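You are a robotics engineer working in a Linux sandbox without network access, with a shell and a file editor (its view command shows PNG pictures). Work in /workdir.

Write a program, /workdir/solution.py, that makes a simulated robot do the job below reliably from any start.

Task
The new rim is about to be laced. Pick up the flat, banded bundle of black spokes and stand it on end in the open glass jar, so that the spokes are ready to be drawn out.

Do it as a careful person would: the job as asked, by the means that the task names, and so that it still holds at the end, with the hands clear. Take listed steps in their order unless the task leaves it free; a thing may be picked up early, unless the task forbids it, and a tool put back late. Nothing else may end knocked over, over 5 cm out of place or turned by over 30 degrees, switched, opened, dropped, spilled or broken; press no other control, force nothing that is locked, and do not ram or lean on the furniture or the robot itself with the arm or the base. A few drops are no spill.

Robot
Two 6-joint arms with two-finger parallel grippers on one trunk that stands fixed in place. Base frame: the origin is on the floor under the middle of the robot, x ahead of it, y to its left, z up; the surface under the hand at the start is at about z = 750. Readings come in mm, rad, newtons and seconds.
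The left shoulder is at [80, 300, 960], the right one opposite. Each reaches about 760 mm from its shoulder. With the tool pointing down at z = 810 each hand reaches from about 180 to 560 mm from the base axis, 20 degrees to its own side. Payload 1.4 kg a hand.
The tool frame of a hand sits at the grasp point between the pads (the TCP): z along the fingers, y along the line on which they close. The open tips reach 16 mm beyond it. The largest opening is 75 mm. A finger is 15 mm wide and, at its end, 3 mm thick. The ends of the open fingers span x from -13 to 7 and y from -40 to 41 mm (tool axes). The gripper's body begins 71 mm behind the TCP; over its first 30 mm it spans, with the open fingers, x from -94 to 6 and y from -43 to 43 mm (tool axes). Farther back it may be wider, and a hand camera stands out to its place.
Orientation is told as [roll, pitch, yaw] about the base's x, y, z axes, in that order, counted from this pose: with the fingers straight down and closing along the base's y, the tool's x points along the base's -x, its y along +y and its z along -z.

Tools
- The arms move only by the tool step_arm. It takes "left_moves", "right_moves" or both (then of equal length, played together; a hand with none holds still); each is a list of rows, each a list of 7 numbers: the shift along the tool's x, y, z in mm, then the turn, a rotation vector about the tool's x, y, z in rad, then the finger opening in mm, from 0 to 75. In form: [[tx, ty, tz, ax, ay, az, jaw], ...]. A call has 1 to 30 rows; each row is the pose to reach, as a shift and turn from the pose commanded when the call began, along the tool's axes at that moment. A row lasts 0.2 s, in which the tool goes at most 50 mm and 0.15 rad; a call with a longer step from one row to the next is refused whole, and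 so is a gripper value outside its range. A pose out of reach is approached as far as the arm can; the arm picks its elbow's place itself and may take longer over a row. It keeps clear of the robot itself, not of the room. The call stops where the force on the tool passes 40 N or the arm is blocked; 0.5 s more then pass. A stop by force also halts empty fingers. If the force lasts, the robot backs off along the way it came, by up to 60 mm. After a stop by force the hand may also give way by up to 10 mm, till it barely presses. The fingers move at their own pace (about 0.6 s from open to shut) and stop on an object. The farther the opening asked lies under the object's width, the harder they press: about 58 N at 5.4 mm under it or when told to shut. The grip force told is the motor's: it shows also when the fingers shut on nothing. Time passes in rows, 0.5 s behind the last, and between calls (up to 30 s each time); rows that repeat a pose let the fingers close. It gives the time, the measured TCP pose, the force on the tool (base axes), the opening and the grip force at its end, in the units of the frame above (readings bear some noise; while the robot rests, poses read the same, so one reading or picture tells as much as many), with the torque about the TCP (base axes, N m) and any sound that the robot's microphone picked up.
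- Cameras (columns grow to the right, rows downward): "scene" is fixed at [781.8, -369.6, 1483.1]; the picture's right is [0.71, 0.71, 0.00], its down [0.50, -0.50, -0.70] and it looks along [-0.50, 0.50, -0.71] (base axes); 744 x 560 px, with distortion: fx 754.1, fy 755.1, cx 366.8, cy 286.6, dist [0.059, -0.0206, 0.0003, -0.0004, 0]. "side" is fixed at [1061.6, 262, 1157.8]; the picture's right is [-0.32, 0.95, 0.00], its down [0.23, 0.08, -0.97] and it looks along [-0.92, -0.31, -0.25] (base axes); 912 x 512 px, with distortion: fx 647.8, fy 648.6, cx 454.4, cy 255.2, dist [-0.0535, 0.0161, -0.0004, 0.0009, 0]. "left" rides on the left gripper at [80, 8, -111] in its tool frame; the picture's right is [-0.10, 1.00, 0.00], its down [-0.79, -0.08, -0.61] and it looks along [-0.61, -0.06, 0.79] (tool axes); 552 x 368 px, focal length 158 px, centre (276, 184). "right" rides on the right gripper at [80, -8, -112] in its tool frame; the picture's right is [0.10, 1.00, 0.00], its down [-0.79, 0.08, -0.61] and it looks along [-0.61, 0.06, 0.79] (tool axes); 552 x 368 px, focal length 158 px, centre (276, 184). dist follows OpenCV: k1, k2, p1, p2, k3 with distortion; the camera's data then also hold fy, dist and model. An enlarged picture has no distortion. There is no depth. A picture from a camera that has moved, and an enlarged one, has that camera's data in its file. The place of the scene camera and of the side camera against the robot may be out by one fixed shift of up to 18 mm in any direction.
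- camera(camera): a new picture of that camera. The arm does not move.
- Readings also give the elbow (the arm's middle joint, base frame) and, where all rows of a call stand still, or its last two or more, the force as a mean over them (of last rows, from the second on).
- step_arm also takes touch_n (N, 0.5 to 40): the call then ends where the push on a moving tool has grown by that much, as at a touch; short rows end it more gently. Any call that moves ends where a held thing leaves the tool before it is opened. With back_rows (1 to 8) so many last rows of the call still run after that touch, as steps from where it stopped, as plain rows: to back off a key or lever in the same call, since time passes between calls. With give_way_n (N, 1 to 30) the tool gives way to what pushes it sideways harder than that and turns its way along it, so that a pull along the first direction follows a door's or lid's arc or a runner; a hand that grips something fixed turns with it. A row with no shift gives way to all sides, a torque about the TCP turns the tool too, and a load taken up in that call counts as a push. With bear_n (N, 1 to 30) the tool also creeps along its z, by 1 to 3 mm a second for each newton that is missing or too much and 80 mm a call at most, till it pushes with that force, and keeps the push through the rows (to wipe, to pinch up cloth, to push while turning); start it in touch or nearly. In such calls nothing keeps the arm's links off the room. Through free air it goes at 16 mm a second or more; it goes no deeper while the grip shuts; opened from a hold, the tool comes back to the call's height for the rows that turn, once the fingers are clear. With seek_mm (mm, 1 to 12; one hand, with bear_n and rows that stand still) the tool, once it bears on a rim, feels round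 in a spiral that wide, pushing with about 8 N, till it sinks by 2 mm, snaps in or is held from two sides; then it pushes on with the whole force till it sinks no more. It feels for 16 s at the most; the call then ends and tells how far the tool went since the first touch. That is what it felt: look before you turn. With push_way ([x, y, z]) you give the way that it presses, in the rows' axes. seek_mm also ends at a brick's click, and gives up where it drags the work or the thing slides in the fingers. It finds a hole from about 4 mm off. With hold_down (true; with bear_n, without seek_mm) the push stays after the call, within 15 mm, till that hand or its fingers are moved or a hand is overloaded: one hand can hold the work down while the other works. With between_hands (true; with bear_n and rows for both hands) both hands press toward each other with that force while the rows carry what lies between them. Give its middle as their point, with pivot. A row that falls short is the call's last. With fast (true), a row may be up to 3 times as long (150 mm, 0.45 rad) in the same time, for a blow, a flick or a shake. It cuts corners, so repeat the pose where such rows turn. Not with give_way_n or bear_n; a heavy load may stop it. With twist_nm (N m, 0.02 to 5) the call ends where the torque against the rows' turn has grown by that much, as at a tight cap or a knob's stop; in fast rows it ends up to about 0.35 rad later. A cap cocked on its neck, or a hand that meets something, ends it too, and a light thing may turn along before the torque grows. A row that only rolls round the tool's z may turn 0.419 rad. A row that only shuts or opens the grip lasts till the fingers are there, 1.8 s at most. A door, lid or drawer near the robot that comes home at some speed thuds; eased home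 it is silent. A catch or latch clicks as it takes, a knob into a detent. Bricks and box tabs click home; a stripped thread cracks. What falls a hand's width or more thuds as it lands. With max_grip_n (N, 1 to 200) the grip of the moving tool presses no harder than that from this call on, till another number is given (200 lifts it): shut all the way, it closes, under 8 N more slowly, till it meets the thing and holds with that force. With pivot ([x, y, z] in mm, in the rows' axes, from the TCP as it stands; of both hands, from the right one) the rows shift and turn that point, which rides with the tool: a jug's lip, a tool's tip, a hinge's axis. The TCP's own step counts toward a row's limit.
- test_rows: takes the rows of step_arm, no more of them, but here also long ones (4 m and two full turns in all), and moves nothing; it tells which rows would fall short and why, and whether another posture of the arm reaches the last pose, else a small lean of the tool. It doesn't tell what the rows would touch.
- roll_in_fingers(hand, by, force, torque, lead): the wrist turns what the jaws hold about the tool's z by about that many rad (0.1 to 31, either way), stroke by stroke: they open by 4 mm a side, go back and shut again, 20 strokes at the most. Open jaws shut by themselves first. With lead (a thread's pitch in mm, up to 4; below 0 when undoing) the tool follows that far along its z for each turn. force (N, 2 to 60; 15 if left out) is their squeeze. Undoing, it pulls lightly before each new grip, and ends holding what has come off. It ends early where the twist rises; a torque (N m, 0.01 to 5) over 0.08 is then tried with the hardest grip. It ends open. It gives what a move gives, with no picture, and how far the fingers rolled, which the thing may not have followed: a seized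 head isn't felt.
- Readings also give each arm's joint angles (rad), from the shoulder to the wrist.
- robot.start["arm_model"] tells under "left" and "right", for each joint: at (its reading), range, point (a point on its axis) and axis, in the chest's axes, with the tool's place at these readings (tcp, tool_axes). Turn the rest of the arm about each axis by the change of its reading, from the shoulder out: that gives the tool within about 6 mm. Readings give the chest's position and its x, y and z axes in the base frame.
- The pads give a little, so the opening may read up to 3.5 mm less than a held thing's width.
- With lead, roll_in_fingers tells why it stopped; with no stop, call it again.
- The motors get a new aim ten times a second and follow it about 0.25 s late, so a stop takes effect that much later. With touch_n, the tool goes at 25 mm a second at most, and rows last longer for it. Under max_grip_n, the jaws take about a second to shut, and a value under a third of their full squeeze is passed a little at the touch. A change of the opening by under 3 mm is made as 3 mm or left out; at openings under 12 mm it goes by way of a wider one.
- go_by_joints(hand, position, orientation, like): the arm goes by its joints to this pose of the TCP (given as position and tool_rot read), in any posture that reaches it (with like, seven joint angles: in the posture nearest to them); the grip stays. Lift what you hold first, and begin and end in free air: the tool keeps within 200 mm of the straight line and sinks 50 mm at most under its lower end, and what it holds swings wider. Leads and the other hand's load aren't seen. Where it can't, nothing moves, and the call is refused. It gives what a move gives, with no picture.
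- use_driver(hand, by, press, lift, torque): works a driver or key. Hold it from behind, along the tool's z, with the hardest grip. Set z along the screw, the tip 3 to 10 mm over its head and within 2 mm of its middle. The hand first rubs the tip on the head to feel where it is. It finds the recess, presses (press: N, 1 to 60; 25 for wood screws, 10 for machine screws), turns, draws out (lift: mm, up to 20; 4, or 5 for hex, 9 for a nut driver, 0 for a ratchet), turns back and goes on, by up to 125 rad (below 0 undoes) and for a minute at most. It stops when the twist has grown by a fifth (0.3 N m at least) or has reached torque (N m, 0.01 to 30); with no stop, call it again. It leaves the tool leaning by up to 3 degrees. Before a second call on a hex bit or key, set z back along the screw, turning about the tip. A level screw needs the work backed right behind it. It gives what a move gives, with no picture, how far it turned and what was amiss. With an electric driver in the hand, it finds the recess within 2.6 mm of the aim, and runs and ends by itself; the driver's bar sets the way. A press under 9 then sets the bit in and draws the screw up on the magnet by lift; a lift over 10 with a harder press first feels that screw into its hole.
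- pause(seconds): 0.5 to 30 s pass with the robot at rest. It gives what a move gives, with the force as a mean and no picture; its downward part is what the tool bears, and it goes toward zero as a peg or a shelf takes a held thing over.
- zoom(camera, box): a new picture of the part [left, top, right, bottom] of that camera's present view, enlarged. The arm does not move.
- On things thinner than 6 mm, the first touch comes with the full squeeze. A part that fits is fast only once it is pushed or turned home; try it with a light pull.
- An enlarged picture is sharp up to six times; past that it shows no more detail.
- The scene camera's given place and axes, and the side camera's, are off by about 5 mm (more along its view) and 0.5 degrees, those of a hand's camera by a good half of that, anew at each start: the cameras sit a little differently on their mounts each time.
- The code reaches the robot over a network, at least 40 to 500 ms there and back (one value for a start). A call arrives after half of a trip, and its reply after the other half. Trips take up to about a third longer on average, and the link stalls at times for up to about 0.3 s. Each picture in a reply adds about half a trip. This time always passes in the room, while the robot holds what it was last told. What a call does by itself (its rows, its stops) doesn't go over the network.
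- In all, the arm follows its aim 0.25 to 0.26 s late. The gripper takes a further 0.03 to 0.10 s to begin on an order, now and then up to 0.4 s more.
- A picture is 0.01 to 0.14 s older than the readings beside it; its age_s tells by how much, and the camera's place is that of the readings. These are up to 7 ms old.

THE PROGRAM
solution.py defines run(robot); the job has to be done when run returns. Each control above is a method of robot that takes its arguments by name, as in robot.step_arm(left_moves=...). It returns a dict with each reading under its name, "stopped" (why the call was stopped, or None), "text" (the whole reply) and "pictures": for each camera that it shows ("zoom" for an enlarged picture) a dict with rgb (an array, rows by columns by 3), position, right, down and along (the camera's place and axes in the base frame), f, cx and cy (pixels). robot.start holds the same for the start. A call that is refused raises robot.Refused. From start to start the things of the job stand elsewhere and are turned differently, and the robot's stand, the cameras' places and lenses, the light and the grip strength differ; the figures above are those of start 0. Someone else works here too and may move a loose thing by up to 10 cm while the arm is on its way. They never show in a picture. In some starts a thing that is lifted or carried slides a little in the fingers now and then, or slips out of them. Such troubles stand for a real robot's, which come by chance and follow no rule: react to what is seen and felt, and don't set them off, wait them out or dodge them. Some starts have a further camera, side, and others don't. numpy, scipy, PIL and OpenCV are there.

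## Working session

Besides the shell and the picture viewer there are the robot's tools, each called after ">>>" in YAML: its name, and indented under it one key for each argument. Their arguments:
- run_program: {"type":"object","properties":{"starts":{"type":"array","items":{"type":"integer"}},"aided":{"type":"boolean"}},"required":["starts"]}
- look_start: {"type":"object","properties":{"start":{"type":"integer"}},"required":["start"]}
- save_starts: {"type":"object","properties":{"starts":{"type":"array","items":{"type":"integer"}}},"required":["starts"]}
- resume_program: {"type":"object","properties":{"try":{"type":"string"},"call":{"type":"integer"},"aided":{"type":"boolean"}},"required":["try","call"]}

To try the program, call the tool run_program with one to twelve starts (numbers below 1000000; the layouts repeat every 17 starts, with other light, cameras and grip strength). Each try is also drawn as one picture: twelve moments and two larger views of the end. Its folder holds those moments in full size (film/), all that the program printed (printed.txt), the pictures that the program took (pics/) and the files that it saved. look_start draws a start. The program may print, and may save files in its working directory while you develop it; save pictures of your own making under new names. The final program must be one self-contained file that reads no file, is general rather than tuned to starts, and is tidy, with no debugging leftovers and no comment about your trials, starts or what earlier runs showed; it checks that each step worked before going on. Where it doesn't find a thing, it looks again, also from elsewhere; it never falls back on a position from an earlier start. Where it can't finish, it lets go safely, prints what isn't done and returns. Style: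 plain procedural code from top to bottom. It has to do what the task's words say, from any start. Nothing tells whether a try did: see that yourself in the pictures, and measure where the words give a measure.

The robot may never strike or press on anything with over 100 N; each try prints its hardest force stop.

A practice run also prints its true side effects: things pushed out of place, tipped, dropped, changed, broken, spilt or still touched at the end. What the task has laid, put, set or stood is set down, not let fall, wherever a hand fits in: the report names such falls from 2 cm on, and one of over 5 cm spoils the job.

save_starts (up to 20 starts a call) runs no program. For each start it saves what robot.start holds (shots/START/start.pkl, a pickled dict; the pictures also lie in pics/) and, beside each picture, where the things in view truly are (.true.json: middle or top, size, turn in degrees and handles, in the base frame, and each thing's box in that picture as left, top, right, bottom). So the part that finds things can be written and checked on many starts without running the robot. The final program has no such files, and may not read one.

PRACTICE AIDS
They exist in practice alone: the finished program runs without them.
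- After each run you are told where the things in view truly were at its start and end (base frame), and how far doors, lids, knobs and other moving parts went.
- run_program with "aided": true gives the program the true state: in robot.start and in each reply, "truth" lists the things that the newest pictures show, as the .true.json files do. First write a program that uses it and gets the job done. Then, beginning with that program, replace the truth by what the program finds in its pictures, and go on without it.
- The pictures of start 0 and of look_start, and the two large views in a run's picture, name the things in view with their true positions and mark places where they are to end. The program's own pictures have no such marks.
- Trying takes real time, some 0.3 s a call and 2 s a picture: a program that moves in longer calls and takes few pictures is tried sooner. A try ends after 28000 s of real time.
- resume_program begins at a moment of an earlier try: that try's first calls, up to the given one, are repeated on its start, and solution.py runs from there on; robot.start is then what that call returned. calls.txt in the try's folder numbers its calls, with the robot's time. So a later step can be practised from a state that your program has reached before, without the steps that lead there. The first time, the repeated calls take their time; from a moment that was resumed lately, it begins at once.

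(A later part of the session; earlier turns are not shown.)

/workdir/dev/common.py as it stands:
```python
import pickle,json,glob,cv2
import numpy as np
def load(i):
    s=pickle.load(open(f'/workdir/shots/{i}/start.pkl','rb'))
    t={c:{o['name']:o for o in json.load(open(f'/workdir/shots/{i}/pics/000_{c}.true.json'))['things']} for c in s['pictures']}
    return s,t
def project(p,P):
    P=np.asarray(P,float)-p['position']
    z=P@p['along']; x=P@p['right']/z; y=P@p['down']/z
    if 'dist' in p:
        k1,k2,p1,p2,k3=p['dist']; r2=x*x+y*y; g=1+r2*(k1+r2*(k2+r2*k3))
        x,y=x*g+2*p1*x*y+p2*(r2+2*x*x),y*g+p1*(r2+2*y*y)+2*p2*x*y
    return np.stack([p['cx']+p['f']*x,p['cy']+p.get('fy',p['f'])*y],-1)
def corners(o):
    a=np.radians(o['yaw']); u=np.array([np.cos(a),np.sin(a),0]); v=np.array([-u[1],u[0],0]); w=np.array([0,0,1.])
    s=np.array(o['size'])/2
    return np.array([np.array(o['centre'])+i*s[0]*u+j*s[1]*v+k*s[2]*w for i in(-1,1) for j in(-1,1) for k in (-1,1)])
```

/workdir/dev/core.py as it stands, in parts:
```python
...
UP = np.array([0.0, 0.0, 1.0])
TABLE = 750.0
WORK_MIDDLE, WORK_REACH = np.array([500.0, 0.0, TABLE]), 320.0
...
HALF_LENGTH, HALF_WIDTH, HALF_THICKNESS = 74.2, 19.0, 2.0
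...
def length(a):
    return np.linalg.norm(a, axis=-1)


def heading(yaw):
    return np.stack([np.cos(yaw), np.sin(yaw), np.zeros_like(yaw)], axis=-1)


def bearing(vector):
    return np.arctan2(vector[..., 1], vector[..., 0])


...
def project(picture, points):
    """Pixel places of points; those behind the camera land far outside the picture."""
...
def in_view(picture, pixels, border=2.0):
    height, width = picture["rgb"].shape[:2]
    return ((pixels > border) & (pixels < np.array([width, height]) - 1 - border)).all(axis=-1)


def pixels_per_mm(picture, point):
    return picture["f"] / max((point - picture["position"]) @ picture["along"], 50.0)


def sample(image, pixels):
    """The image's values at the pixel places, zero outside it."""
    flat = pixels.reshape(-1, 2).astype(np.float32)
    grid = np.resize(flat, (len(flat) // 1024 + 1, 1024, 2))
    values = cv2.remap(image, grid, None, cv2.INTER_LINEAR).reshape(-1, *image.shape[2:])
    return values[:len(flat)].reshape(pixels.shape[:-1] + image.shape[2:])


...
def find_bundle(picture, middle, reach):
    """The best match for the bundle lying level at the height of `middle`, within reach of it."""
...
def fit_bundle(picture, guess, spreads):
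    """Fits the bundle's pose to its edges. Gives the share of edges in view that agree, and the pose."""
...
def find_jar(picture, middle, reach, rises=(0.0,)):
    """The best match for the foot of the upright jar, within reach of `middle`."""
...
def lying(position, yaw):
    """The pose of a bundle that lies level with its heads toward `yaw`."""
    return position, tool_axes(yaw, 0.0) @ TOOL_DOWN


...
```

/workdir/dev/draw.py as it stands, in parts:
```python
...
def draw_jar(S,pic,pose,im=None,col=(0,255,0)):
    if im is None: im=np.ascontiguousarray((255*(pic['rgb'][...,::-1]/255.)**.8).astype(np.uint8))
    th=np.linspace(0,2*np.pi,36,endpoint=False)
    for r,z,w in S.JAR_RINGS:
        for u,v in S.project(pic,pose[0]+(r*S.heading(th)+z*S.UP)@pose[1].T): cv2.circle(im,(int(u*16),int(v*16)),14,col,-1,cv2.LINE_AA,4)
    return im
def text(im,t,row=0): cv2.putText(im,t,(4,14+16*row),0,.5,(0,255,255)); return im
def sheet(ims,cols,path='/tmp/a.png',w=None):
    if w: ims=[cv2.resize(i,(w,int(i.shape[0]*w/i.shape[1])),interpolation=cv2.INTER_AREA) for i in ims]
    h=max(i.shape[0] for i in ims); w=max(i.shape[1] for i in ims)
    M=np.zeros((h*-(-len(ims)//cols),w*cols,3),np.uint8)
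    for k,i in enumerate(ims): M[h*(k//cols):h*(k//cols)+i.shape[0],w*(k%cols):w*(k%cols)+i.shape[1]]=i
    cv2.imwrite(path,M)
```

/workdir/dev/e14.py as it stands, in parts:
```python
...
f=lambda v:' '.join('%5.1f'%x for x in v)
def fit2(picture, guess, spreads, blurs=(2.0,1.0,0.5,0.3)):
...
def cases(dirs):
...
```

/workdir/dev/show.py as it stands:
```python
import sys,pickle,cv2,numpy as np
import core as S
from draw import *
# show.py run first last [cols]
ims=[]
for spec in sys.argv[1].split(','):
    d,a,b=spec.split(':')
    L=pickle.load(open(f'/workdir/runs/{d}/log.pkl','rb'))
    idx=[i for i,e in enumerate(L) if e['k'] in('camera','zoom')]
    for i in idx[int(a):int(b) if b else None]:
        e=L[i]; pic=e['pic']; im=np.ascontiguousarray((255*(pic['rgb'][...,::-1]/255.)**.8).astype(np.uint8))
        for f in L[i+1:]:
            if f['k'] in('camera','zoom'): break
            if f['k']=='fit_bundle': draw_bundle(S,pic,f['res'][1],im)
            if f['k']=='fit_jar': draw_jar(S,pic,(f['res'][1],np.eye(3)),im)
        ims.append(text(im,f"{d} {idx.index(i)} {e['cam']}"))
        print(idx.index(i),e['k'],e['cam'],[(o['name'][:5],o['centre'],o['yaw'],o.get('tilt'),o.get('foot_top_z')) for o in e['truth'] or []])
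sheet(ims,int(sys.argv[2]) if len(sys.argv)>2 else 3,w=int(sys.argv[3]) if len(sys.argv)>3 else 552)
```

View /workdir/start0/pics/000_scene.png

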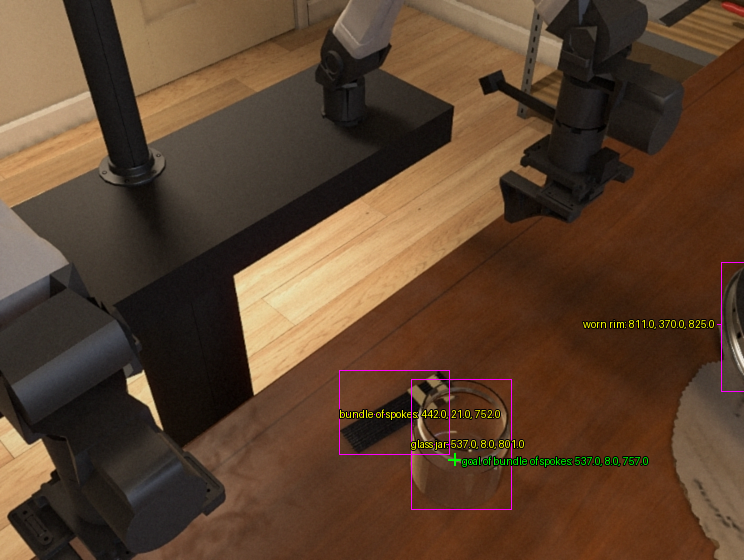

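```bash
cd /workdir/dev; cat draw.py; cat mont.py; cat e8.py; cat e11.py; ls ../runs; cat ../runs/012_start0/log.txt; python3 show.py 012_start0:-14: 4 420
```

```text
import cv2, numpy as np
def draw_bundle(S,pic,pose,im=None,col=(0,255,0)):
    if im is None: im=np.ascontiguousarray((255*(pic['rgb'][...,::-1]/255.)**.8).astype(np.uint8))
    P,N,w=S.bundle_edges()
    for u,v in S.project(pic,pose[0]+P@pose[1].T): cv2.circle(im,(int(u*16),int(v*16)),16,col,-1,cv2.LINE_AA,4)
    return im
def draw_jar(S,pic,pose,im=None,col=(0,255,0)):
    if im is None: im=np.ascontiguousarray((255*(pic['rgb'][...,::-1]/255.)**.8).astype(np.uint8))
    th=np.linspace(0,2*np.pi,36,endpoint=False)
    for r,z,w in S.JAR_RINGS:
        for u,v in S.project(pic,pose[0]+(r*S.heading(th)+z*S.UP)@pose[1].T): cv2.circle(im,(int(u*16),int(v*16)),14,col,-1,cv2.LINE_AA,4)
    return im
def text(im,t,row=0): cv2.putText(im,t,(4,14+16*row),0,.5,(0,255,255)); return im
def sheet(ims,cols,path='/tmp/a.png',w=None):
    if w: ims=[cv2.resize(i,(w,int(i.shape[0]*w/i.shape[1])),interpolation=cv2.INTER_AREA) for i in ims]
    h=max(i.shape[0] for i in ims); w=max(i.shape[1] for i in ims)
    M=np.zeros((h*-(-len(ims)//cols),w*cols,3),np.uint8)
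    for k,i in enumerate(ims): M[h*(k//cols):h*(k//cols)+i.shape[0],w*(k%cols):w*(k%cols)+i.shape[1]]=i
    cv2.imwrite(path,M)
import sys
from PIL import Image, ImageDraw
out=sys.argv[1]; cols=int(sys.argv[2]); w=int(sys.argv[3]); fs=sys.argv[4:]
ims=[Image.open(f).convert('RGB') for f in fs]
ims=[i.resize((w,int(i.height*w/i.width))) for i in ims]
h=max(i.height for i in ims)
M=Image.new('RGB',(w*cols,h*((len(ims)+cols-1)//cols)))
for k,(i,f) in enumerate(zip(ims,fs)):
    ImageDraw.Draw(i).text((3,3),'/'.join(f.split('/')[-3::2]),fill=(0,255,0))
    M.paste(i,(w*(k%cols),h*(k//cols)))
M.save(out)
from core import *
from common import load
import time
np.set_printoptions(precision=0,suppress=True,linewidth=200)
for i in range(17):
    s,t=load(i); T={}
    for c in t: T.update(t[c])
    b=T['bundle of spokes']; jar=np.r_[T['glass jar']['centre'][:2],TABLE]
    B=lying(np.array(b['centre']),np.radians(b['yaw']))
    t0=time.time()
    sc,h,g,pl=choose_plan(B,jar,lambda p:(p[0][:,0]<min(B[0][0],400))*1.)
    tip=g[0]+g[1]@FINGERTIP
    line=f"{i:2d} {b['centre'][:2]} {b['yaw']:5.0f} {jar[:2]} {sc:.2f} {h} u{tip[0]:.0f} face {g[1][0,0]:.0f} tilt {g[1][0,2]:.2f} ease {grip_ease(h,B,g,jar):.2f}"
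    if pl is not None:
        line+=f" -> {pl[0][:2]} {np.degrees(bearing(pl[1][:,0])):.0f} then {end_grip_scores(pl,jar,5)[1].max():.2f}"
    print(line,f'{time.time()-t0:.1f}s')
from core import *
rng=np.random.default_rng(1)
np.set_printoptions(precision=0,suppress=True,linewidth=200)
n=0; res=[]
while n<150:
    c=np.array([rng.uniform(340,600),rng.uniform(-200,100),752]); yaw=rng.uniform(-np.pi,np.pi); jar=np.array([rng.uniform(420,660),rng.uniform(-30,200),750])
    B=lying(c,np.float64(yaw)); sp=c+np.linspace(-75,75,31)[:,None]*B[1][:,0]
    gap=length((sp-jar)[:,:2]).min()-69
    if gap<10: continue
    n+=1
    sc,h,g,pl=choose_plan(B,jar,lambda p:(p[0][:,0]<min(B[0][0],400))*1.)
    e=grip_ease(h,B,g,jar); then=end_grip_scores(pl,jar,5)[1].max() if pl is not None else np.nan
    if e<.5 or then<1: print(c[:2],round(np.degrees(yaw)),jar[:2],'gap',round(gap),'score %.2f ease %.2f then %.2f'%(sc,e,then),h)
002_start4
003_start2
006_start11
006_start16
006_start2
006_start5
007_start2
007_start5
008_start13
008_start5
009_start5
010_start5
011_start5
012_start0
012_start10
012_start12
012_start15
012_start3
012_start7
find_jar 0.63
fit_jar scene q0.77 at[538.  14. 750.] d[ 2. -2. -0.] tilt[0. 0.] err[ 1.  6. -0.]
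find_bundle 0.85
fit_bundle scene q0.76 at[444.  26. 752.] d[ 0. -2.  0.] [ 0.  0. -0.] err[2. 5. 0.] tilt 0
choose_plan 0.22 left u52 face -1 tilt -0.20 yaw 80
find_bundle 0.93
fit_bundle left q0.98 at[440.  15. 760.] d[-1.  0.  8.] [-1.  3.  1.] err[-2. -6.  8.] tilt 0
fit_bundle left q0.99 at[439.  16. 759.] d[ 1.  1. -0.] [ 0. -0.  0.] err[-3. -5.  7.] tilt 0
fit_bundle left q0.97 at[441.  20. 761.] d[ 4. -2.  2.] [ 0. -0.  0.] err[-1. -1.  9.] tilt 0
touch_down True t26 at[448.  76. 769.] lag[-0. -2. 14.] F[-6.  2.  7.] gap 55.8
set_jaw True t28 at[449.  75. 769.] lag[ 1. -3. 14.] F[-5.  1.  6.] gap 37.7
fit_bundle left q1.00 at[438.  21. 760.] d[-0.  3. -1.] [-0. -0.  0.] err[-2. -0.  8.] tilt 0
find_jar 0.60
fit_jar left q0.71 at[533.   7. 757.] d[-9.  0.  7.] tilt[-2. -1.] err[-4. -1.  7.]
fit_bundle left q0.97 at[416. -30. 926.] d[ 0.  2. -2.] [-1.  0. -0.] err[-0. -0.  8.] tilt 58
fit_bundle left q0.96 at[539.   4. 903.] d[-1.  0. -0.] [-1. -0. -0.] err[-1.  3.  7.] tilt 85
fit_bundle left q0.96 at[540.   4. 887.] d[-0.  0. -0.] [ 0. -0.  0.] err[-1.  3.  7.] tilt 85
fit_bundle left q0.93 at[537.   5. 872.] d[-0.  0.  1.] [-0.  0.  0.] err[-2.  3.  6.] tilt 85
set_jaw True t67 at[531.   4. 897.] lag[-1.  1. -1.] F[0. 0. 0.] gap 55.6
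15 zoom left [('bundl', [540.0, 1.0, 896.0], -50.0, 85, [821.0, 971.0]), ('glass', [537.0, 8.0, 801.0], 74.0, 0, [750.0, 853.0])]
16 zoom left [('bundl', [540.0, 1.0, 896.0], -50.0, 85, [821.0, 971.0]), ('glass', [537.0, 8.0, 801.0], 74.0, 0, [750.0, 853.0])]
17 camera left [('bundl', [541.0, 1.0, 880.0], -53.0, 85, [805.0, 955.0]), ('glass', [537.0, 8.0, 801.0], 74.0, 0, [750.0, 853.0])]
18 zoom left [('bundl', [541.0, 1.0, 880.0], -53.0, 85, [805.0, 955.0]), ('glass', [537.0, 8.0, 801.0], 74.0, 0, [750.0, 853.0])]
19 zoom left [('bundl', [541.0, 1.0, 880.0], -53.0, 85, [805.0, 955.0]), ('glass', [537.0, 8.0, 801.0], 74.0, 0, [750.0, 853.0])]
20 camera left [('bundl', [539.0, 2.0, 866.0], -53.0, 85, [791.0, 940.0]), ('glass', [537.0, 8.0, 801.0], 74.0, 0, [750.0, 853.0])]
21 zoom left [('bundl', [539.0, 2.0, 866.0], -53.0, 85, [791.0, 940.0]), ('glass', [537.0, 8.0, 801.0], 74.0, 0, [750.0, 853.0])]
22 zoom left [('bundl', [539.0, 2.0, 866.0], -53.0, 85, [791.0, 940.0]), ('glass', [537.0, 8.0, 801.0], 74.0, 0, [750.0, 853.0])]
23 camera left [('bundl', [540.0, 2.0, 832.0], -51.0, 84, [757.0, 907.0]), ('glass', [537.0, 8.0, 801.0], 74.0, 0, [750.0, 853.0])]
24 zoom left [('bundl', [540.0, 2.0, 832.0], -51.0, 84, [757.0, 907.0]), ('glass', [537.0, 8.0, 801.0], 74.0, 0, [750.0, 853.0])]
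25 camera left [('bundl', [541.0, 6.0, 815.0], -16.0, 54, [754.0, 876.0]), ('glass', [537.0, 8.0, 801.0], 74.0, 0, [750.0, 853.0])]
26 zoom left [('bundl', [541.0, 6.0, 815.0], -16.0, 54, [754.0, 876.0]), ('glass', [537.0, 8.0, 801.0], 74.0, 0, [750.0, 853.0])]
27 camera scene [('bundl', [541.0, 6.0, 815.0], -16.0, 54, [754.0, 876.0]), ('glass', [537.0, 8.0, 801.0], 74.0, 0, [750.0, 853.0])]
28 zoom scene [('bundl', [541.0, 6.0, 815.0], -16.0, 54, [754.0, 876.0]), ('glass', [537.0, 8.0, 801.0], 74.0, 0, [750.0, 853.0])]
```

View /tmp/a.png

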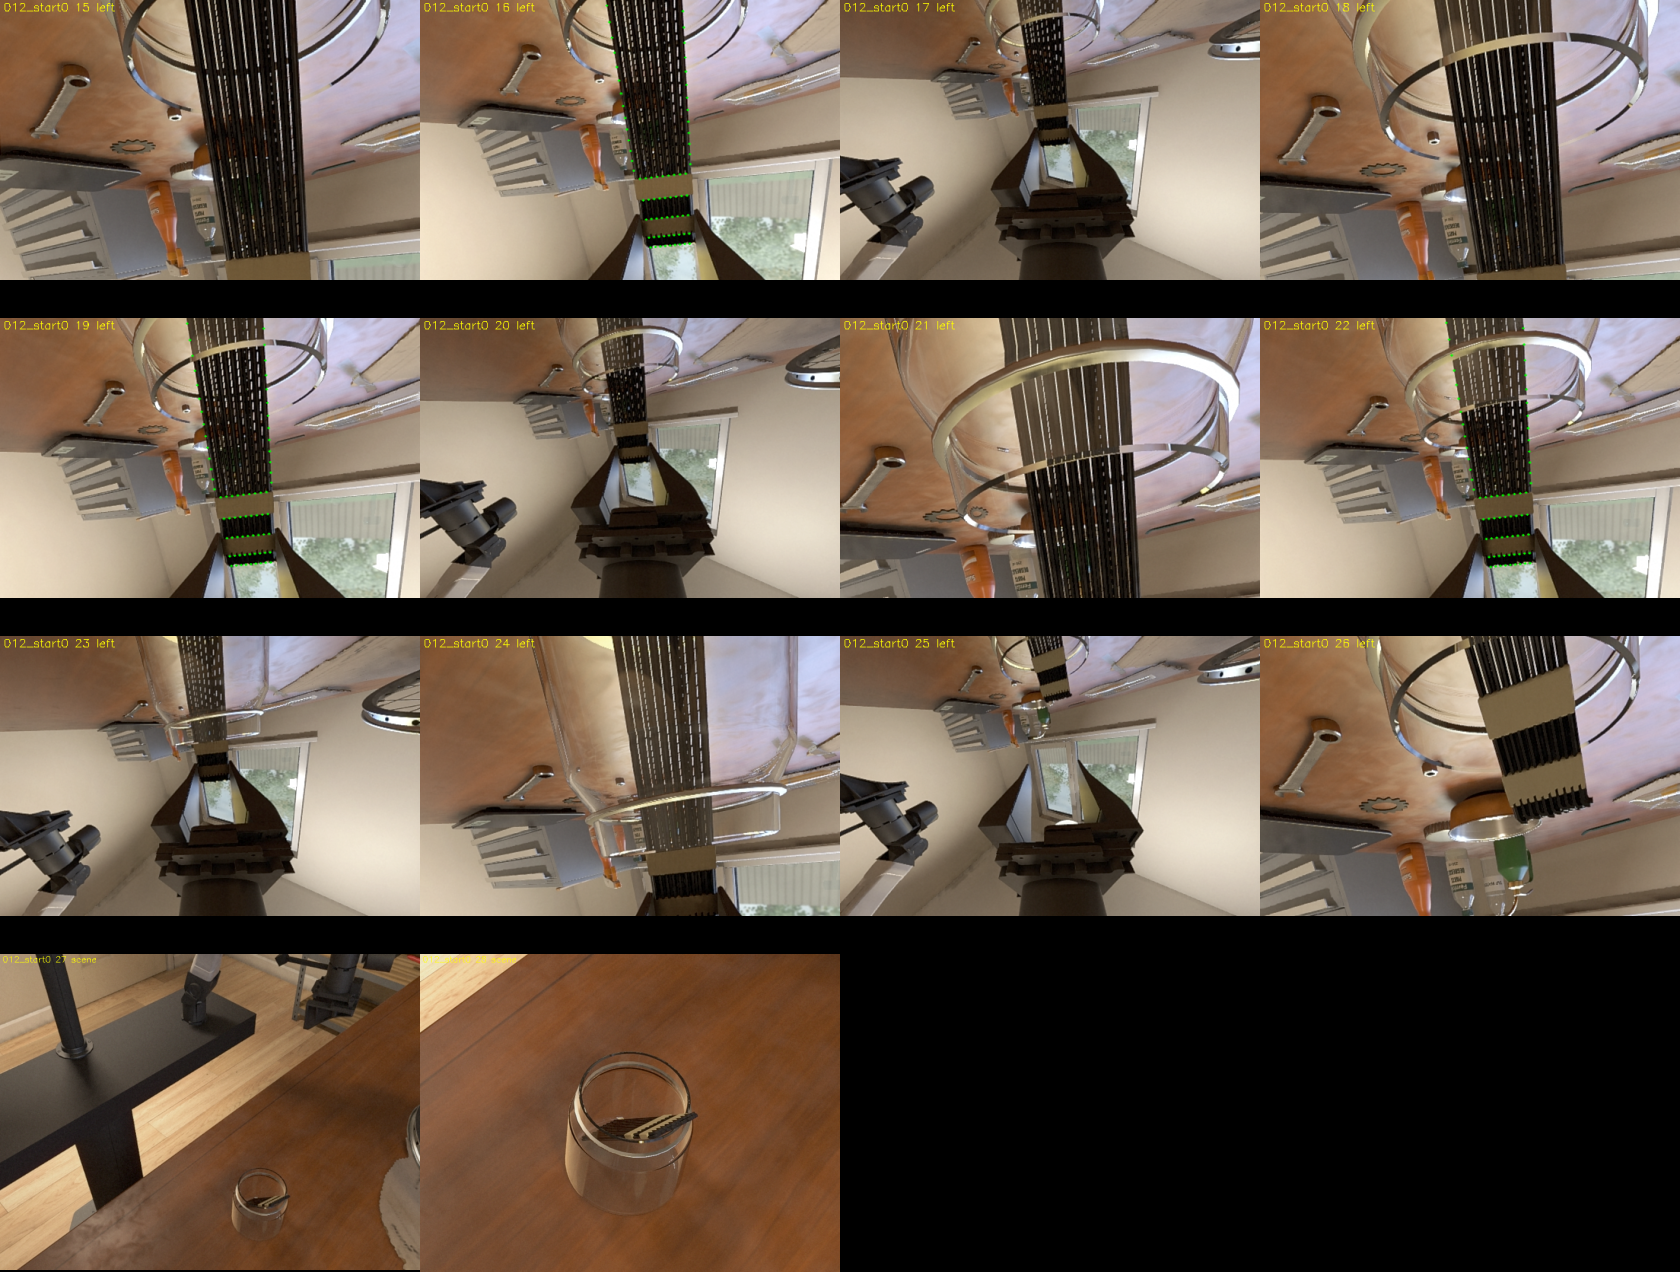

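```bash
cd /workdir/dev; cat > e15.py <<'EOF'
import core as S
from core import *
from common import load
import sys,time
np.set_printoptions(precision=0,suppress=True,linewidth=200)
SETS={'old':S.JAR_RINGS,'new':((41.5,103,1),(44,103,1),(46,86,.8),(41.75,84.5,.5),(49.5,71,.4),(49,2,.3))}
for cam in ('scene','side'):
  rows=[]
  for i in range(51):
    s,t=load(i); T={}
    for c in t: T.update(t[c])
    if cam not in s['pictures']: continue
    pic=s['pictures'][cam]
    b=T['bundle of spokes']; jar=np.r_[T['glass jar']['centre'][:2],TABLE]
    sc,g=find_bundle(pic,WORK_MIDDLE+2*UP,WORK_REACH)
    e=length(g[0]-b['centre']); dy=(np.degrees(bearing(g[1][:,0]))-b['yaw']+180)%360-180
    r=[i,sc,e,dy]
    for k in SETS:
        S.JAR_RINGS=SETS[k]; q,j=find_jar(pic,WORK_MIDDLE,WORK_REACH); r+=[q,length(j-jar)]
    rows.append(r)
  R=np.array(rows)
  print(cam,len(R),'bundle score pct',np.percentile(R[:,1],[0,10,50])*100,'jar old',np.percentile(R[:,4],[0,10,50])*100,'new',np.percentile(R[:,6],[0,10,50])*100)
  for r in rows:
    if r[1]<.65 or r[2]>35 or abs(r[3])>8 or r[5]>40 or r[7]>40: print('  %d b %.2f e%.0f dy%.0f  jar %.2f e%.0f | %.2f e%.0f'%tuple(r))
EOF
time python3 e15.py
```

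```text
scene 51 bundle score pct [80. 88. 91.] jar old [50. 59. 70.] new [50. 62. 73.]
  3 b 0.88 e15 dy3  jar 0.50 e455 | 0.53 e455
side 51 bundle score pct [73. 82. 89.] jar old [32. 40. 49.] new [34. 42. 50.]
  3 b 0.91 e25 dy-1  jar 0.39 e310 | 0.43 e310
  12 b 0.91 e22 dy1  jar 0.42 e43 | 0.45 e43
  13 b 0.89 e12 dy1  jar 0.53 e199 | 0.53 e199
  14 b 0.86 e22 dy0  jar 0.43 e109 | 0.44 e113
  18 b 0.90 e35 dy-1  jar 0.49 e49 | 0.52 e49
  21 b 0.85 e46 dy-1  jar 0.42 e45 | 0.43 e45
  24 b 0.86 e34 dy1  jar 0.47 e47 | 0.48 e47
  26 b 0.91 e26 dy0  jar 0.45 e29 | 0.46 e251
  30 b 0.85 e23 dy1  jar 0.43 e290 | 0.47 e290
  35 b 0.92 e35 dy-1  jar 0.48 e52 | 0.48 e56
  37 b 0.92 e41 dy-1  jar 0.33 e404 | 0.35 e408
  38 b 0.90 e27 dy-1  jar 0.38 e44 | 0.37 e44
  42 b 0.82 e28 dy0  jar 0.39 e331 | 0.41 e331
  47 b 0.88 e46 dy1  jar 0.53 e51 | 0.54 e51
real	6m30.583s
user	5m59.412s
sys	0m49.496s
```

```bash
cd /workdir/dev; cat > e16.py <<'EOF'
from core import *
from common import load
import draw,sys
ims=[]
for i in list(range(0,51,3))+[10]:
    s,t=load(i); T={}
    for c in t: T.update(t[c])
    pic=s['pictures']['scene']
    sc,g=find_bundle(pic,np.array(T['bundle of spokes']['centre']),40)
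    st=np.arange(-260,261,2.); x,y=np.meshgrid(st,st)
    top=sample(pic['rgb'],project(pic,g[0]+np.stack([x,y,0*x],-1)))
    ims.append(draw.text(np.ascontiguousarray(top[::-1,:,::-1]),str(i)))
draw.sheet(ims,6)
EOF
python3 e16.py
```

```text
(no output)
```

View /tmp/a.png

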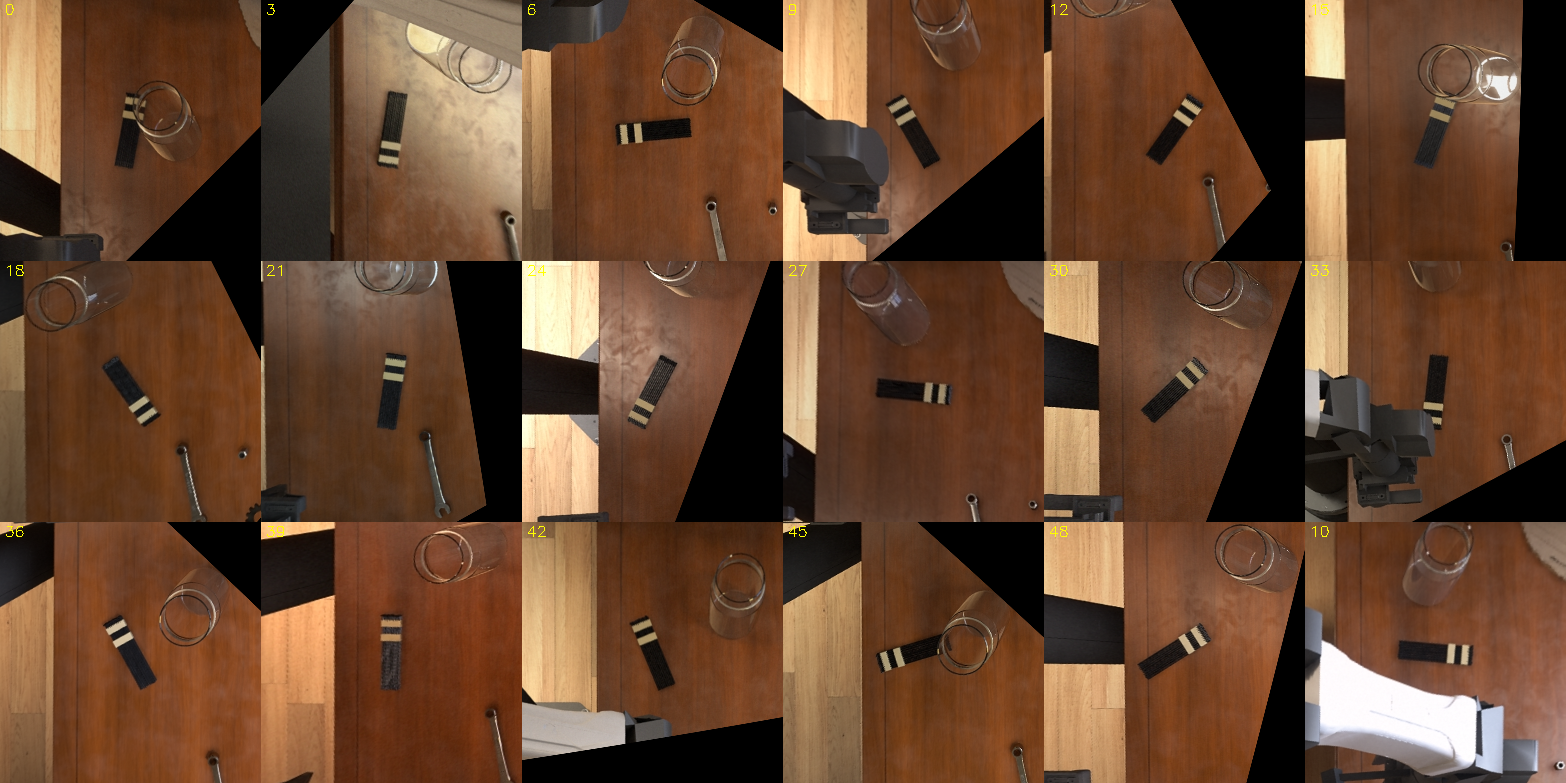

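View /workdir/shots/3/pics/000_scene.png

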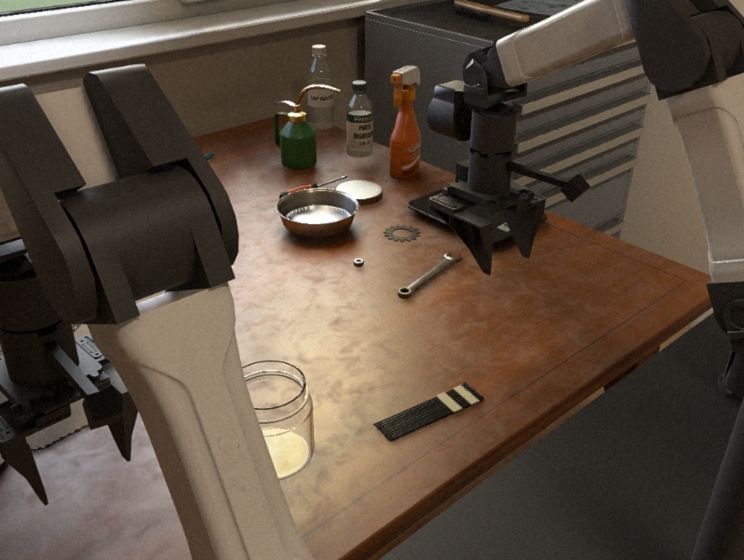

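```bash
cd /workdir/dev; cat > e16.py <<'EOF'
from core import *
from common import load
from scipy.ndimage import label
import draw,sys
def clutter_map(picture, bundle):
    x, y = np.meshgrid(*[np.arange(-65, 66) * 4.0] * 2, indexing='ij')
    offsets = np.stack([x, y, 0 * x], axis=-1)
    pixels = project(picture, bundle[0] + offsets)
    image = cv2.GaussianBlur(picture["rgb"].astype(np.float32), (0, 0), 2 * pixels_per_mm(picture, bundle[0]))
    top = np.log(sample(image, pixels) + 25)
    smooth = cv2.morphologyEx(top, cv2.MORPH_GRADIENT, np.ones((3, 3))).max(axis=-1) < 0.2
    own = (abs(offsets @ bundle[1]) < [HALF_LENGTH + 12, HALF_WIDTH + 12, 99]).all(axis=-1)
    shown = in_view(picture, pixels, 8)
    regions = label((smooth | own) & shown)[0]
    clutter = np.where(shown, 2.0 * (regions != regions[65, 65]), 0.3)
    return clutter, top
ims=[]
for i in range(int(sys.argv[1]),int(sys.argv[2])):
    s,t=load(i); T={}
    for c in t: T.update(t[c])
    pic=s['pictures']['scene']
    sc,g=find_bundle(pic,np.array(T['bundle of spokes']['centre']),40)
    c,top=clutter_map(pic,g)
    im=(np.exp(top)-25).clip(0,255).astype(np.uint8)[...,::-1].copy(); im[c==0,1]=(im[c==0,1]*.5+110).astype(np.uint8)
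    ims.append(draw.text(np.ascontiguousarray(im.transpose(1,0,2)[::-1]),str(i)))
draw.sheet(ims,11,w=140)
EOF
python3 e16.py 0 51
```

```text
(no output)
```

View /tmp/a.png

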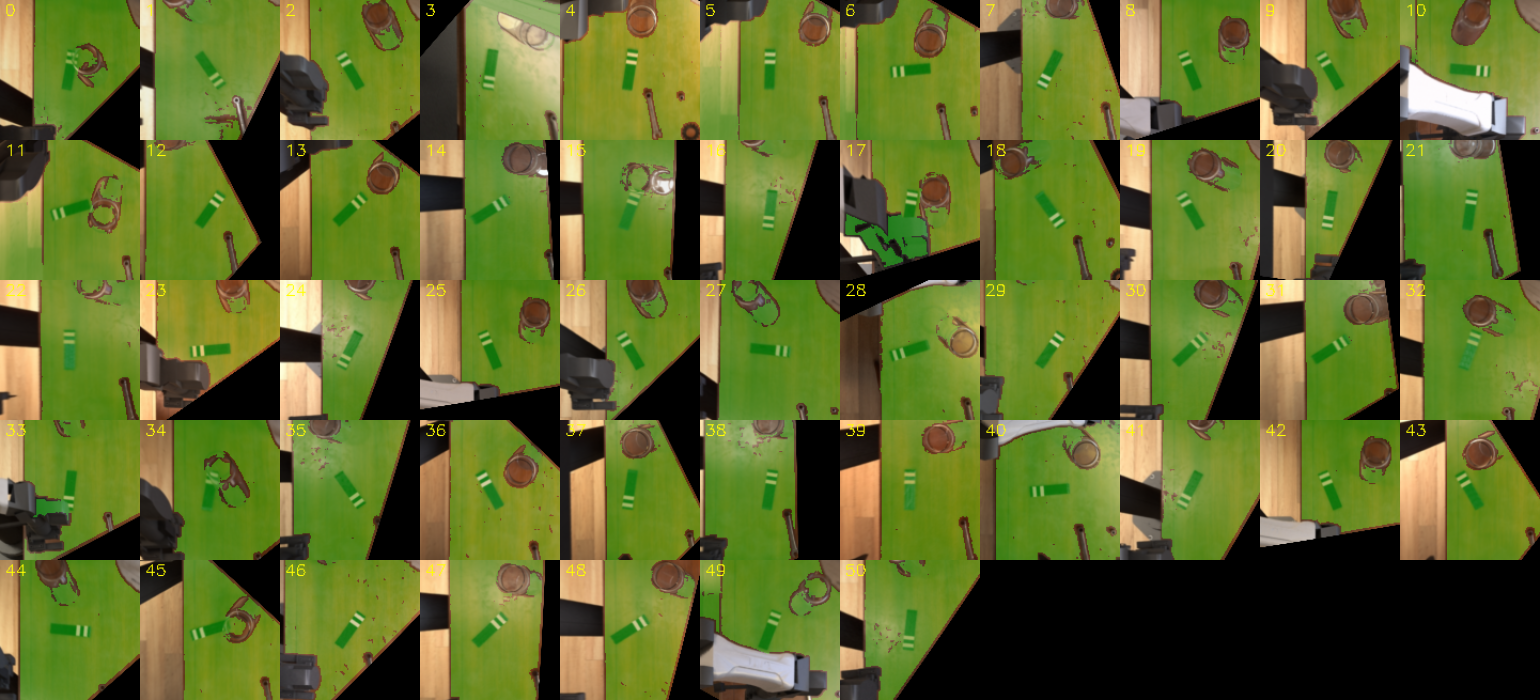

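```bash
cd /workdir/dev; python3 - <<'EOF'
s=open('e16.py').read()
a=s.index('    smooth = cv2'); b=s.index('    return clutter, top')
s=s[:a]+'''    contrast = cv2.morphologyEx(top, cv2.MORPH_GRADIENT, np.ones((3, 3))).max(axis=-1)
    own = (abs(offsets @ bundle[1]) < [HALF_LENGTH + 12, HALF_WIDTH + 12, 99]).all(axis=-1)
    shown = binary_erosion(in_view(picture, pixels), iterations=3)
    contrast *= shown & ~own
    edges = binary_propagation(contrast > 0.4, np.ones((3, 3)), contrast > 0.14)
    regions = label(shown & ~binary_dilation(edges))[0]
    clutter = np.where(shown, 2.0 * (regions != regions[65, 65]), 0.3)
'''+s[b:]
s=s.replace('import label','import label,binary_erosion,binary_propagation,binary_dilation')
open('e16.py','w').write(s)
EOF
python3 e16.py 0 51
```

```text
(no output)
```

View /tmp/a.png

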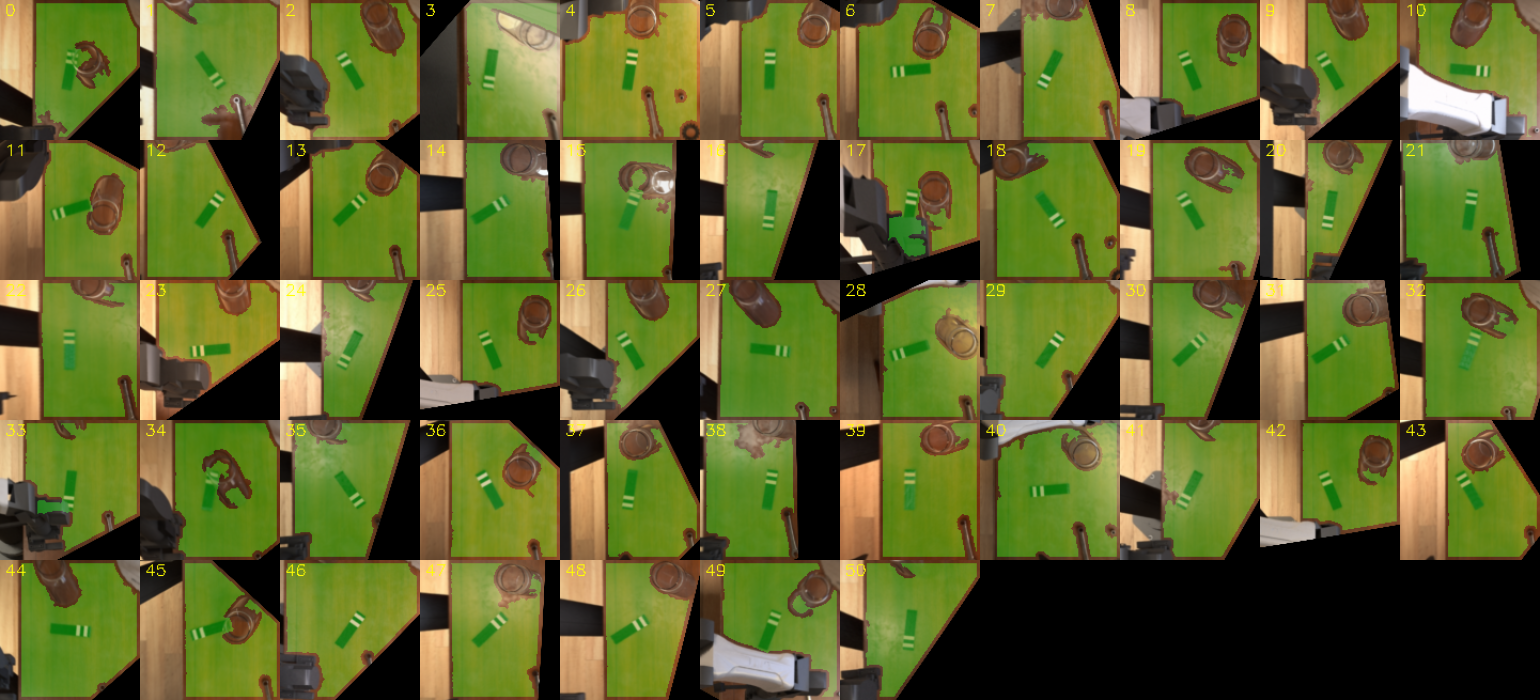

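```bash
cd /workdir/dev; cat > e17.py <<'EOF'
import core as S
from e14 import *
SETS={'3':((41.5,103,1),(44,103,1),(45.5,87,.5)),'6':((41.5,103,1),(44,103,1),(46,86,.8),(41.75,83,.5),(49.5,71,.4),(49,2,.3))}
ims=[]
for d,tag,pic,jar,eb in cases(['012_start0','012_start3','012_start7','012_start12']):
  bp=fit_bundle(*eb['args'])[1]
  T={o['name'][:4]:o for o in eb['truth']}
  line=f"{d[4:]:8s}{tag:5s} foot{T['bund']['foot_top_z'][0]:.0f} "
  for k in SETS:
    S.JAR_RINGS=SETS[k]
    sc,g=find_jar(pic,jar,16,np.arange(-12,13,3))
    q,pose=fit2(pic,g,np.array([15,15,15,6,6]))
    rel=pose[1].T@(bp[0]-pose[0]); tr=np.array(T['bund']['centre'])-np.r_[T['glas']['centre'][:2],750]
    yaw=bearing(eb['tool'][eb['cam']][1][:,2]); A=lying(0,yaw)[1]
    ax=pose[1].T@bp[1][:,0]; t,y=np.radians([T['bund']['tilt'],T['bund']['yaw']]); tax=np.cos(t)*heading(y)+np.sin(t)*UP
    line+='| %.2f %.2f '%(sc,q)+f(A.T@(rel-tr))+' ln'+f(np.degrees(A.T@(ax-tax))[:2])
  print(line)
  if tag=='in': ims.append(draw.draw_jar(S,pic,pose))
draw.sheet(ims,4,w=400)
EOF
python3 e17.py
```

```text
start0  look  foot854 | 0.72 0.90   1.3  -1.4   0.9 ln  1.3  -0.5| 0.62 0.82   0.6  -1.7   2.4 ln  1.5  -0.3
start0  in    foot821 | 0.05 0.20  -0.3  -0.4   1.5 ln  0.7  -0.3| 0.02 0.11  -3.4   2.1   1.2 ln  0.0   1.5
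start0  in    foot805 | 0.13 0.22  -2.3  -0.7   2.3 ln  1.6   0.4| 0.06 0.17   2.1   0.8  -0.1 ln  1.8  -0.7
start0  in    foot791 | 0.14 0.23   0.6   1.0  20.6 ln -4.5  -1.0| 0.11 0.16  -6.5  -2.3   1.6 ln  2.5   1.1
start3  look  foot858 | 0.73 0.83  -2.0  -0.9   0.7 ln  0.7   0.7| 0.62 0.78  -2.8  -1.2   3.0 ln  0.9   0.3
start3  in    foot815 | 0.10 0.18  -2.3   0.1   1.8 ln  0.4   0.4| 0.06 0.12  -2.9  -0.4   1.7 ln  0.7   0.1
start3  in    foot804 | 0.15 0.26  -0.4  -0.6   1.3 ln  1.6  -0.2| 0.08 0.17  -0.4  -0.5   0.9 ln  2.3  -0.2
start3  in    foot791 | 0.11 0.25   0.6  -0.3   0.2 ln  1.7  -0.2| 0.10 0.10  -1.8  -0.7 -14.8 ln -2.8   2.2
start7  look  foot863 | 0.68 0.82  -1.3  -1.4   6.0 ln  1.3   0.0| 0.58 0.74   0.5  -1.0   1.8 ln  0.9  -0.5
start7  in    foot822 | 0.08 0.24   2.3  -0.3   0.4 ln -0.1   0.1| 0.03 0.18   1.1  -0.3   1.4 ln  0.6   0.3
start7  in    foot803 | 0.10 0.26  -2.3   1.9   2.9 ln  0.7  -0.6| 0.07 0.21  -3.0   1.9   2.9 ln  1.3  -0.5
start7  in    foot790 | 0.13 0.36   5.4   2.3  16.7 ln  1.6   0.1| 0.07 0.20  -2.5  -0.9   0.9 ln  3.3   0.6
start12 look  foot857 | 0.70 0.83  -1.6  -2.4  -1.4 ln  0.3   0.9| 0.61 0.73  -1.5  -2.1  -2.5 ln  0.3   1.3
start12 in    foot828 | 0.11 0.19  -0.6  -0.2   1.0 ln  0.8  -0.1| 0.06 0.12  -0.3  -0.0   0.9 ln  1.4  -0.0
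start12 in    foot809 | 0.14 0.25  -0.0  -0.6   1.1 ln  0.8  -0.2| 0.08 0.16   1.3  -0.7   0.7 ln  0.2   0.3
start12 in    foot796 | 0.08 0.11   1.8  -0.8 -13.3 ln -3.9   4.1| 0.07 0.18  -2.7   1.1   0.9 ln  1.6   0.2
```

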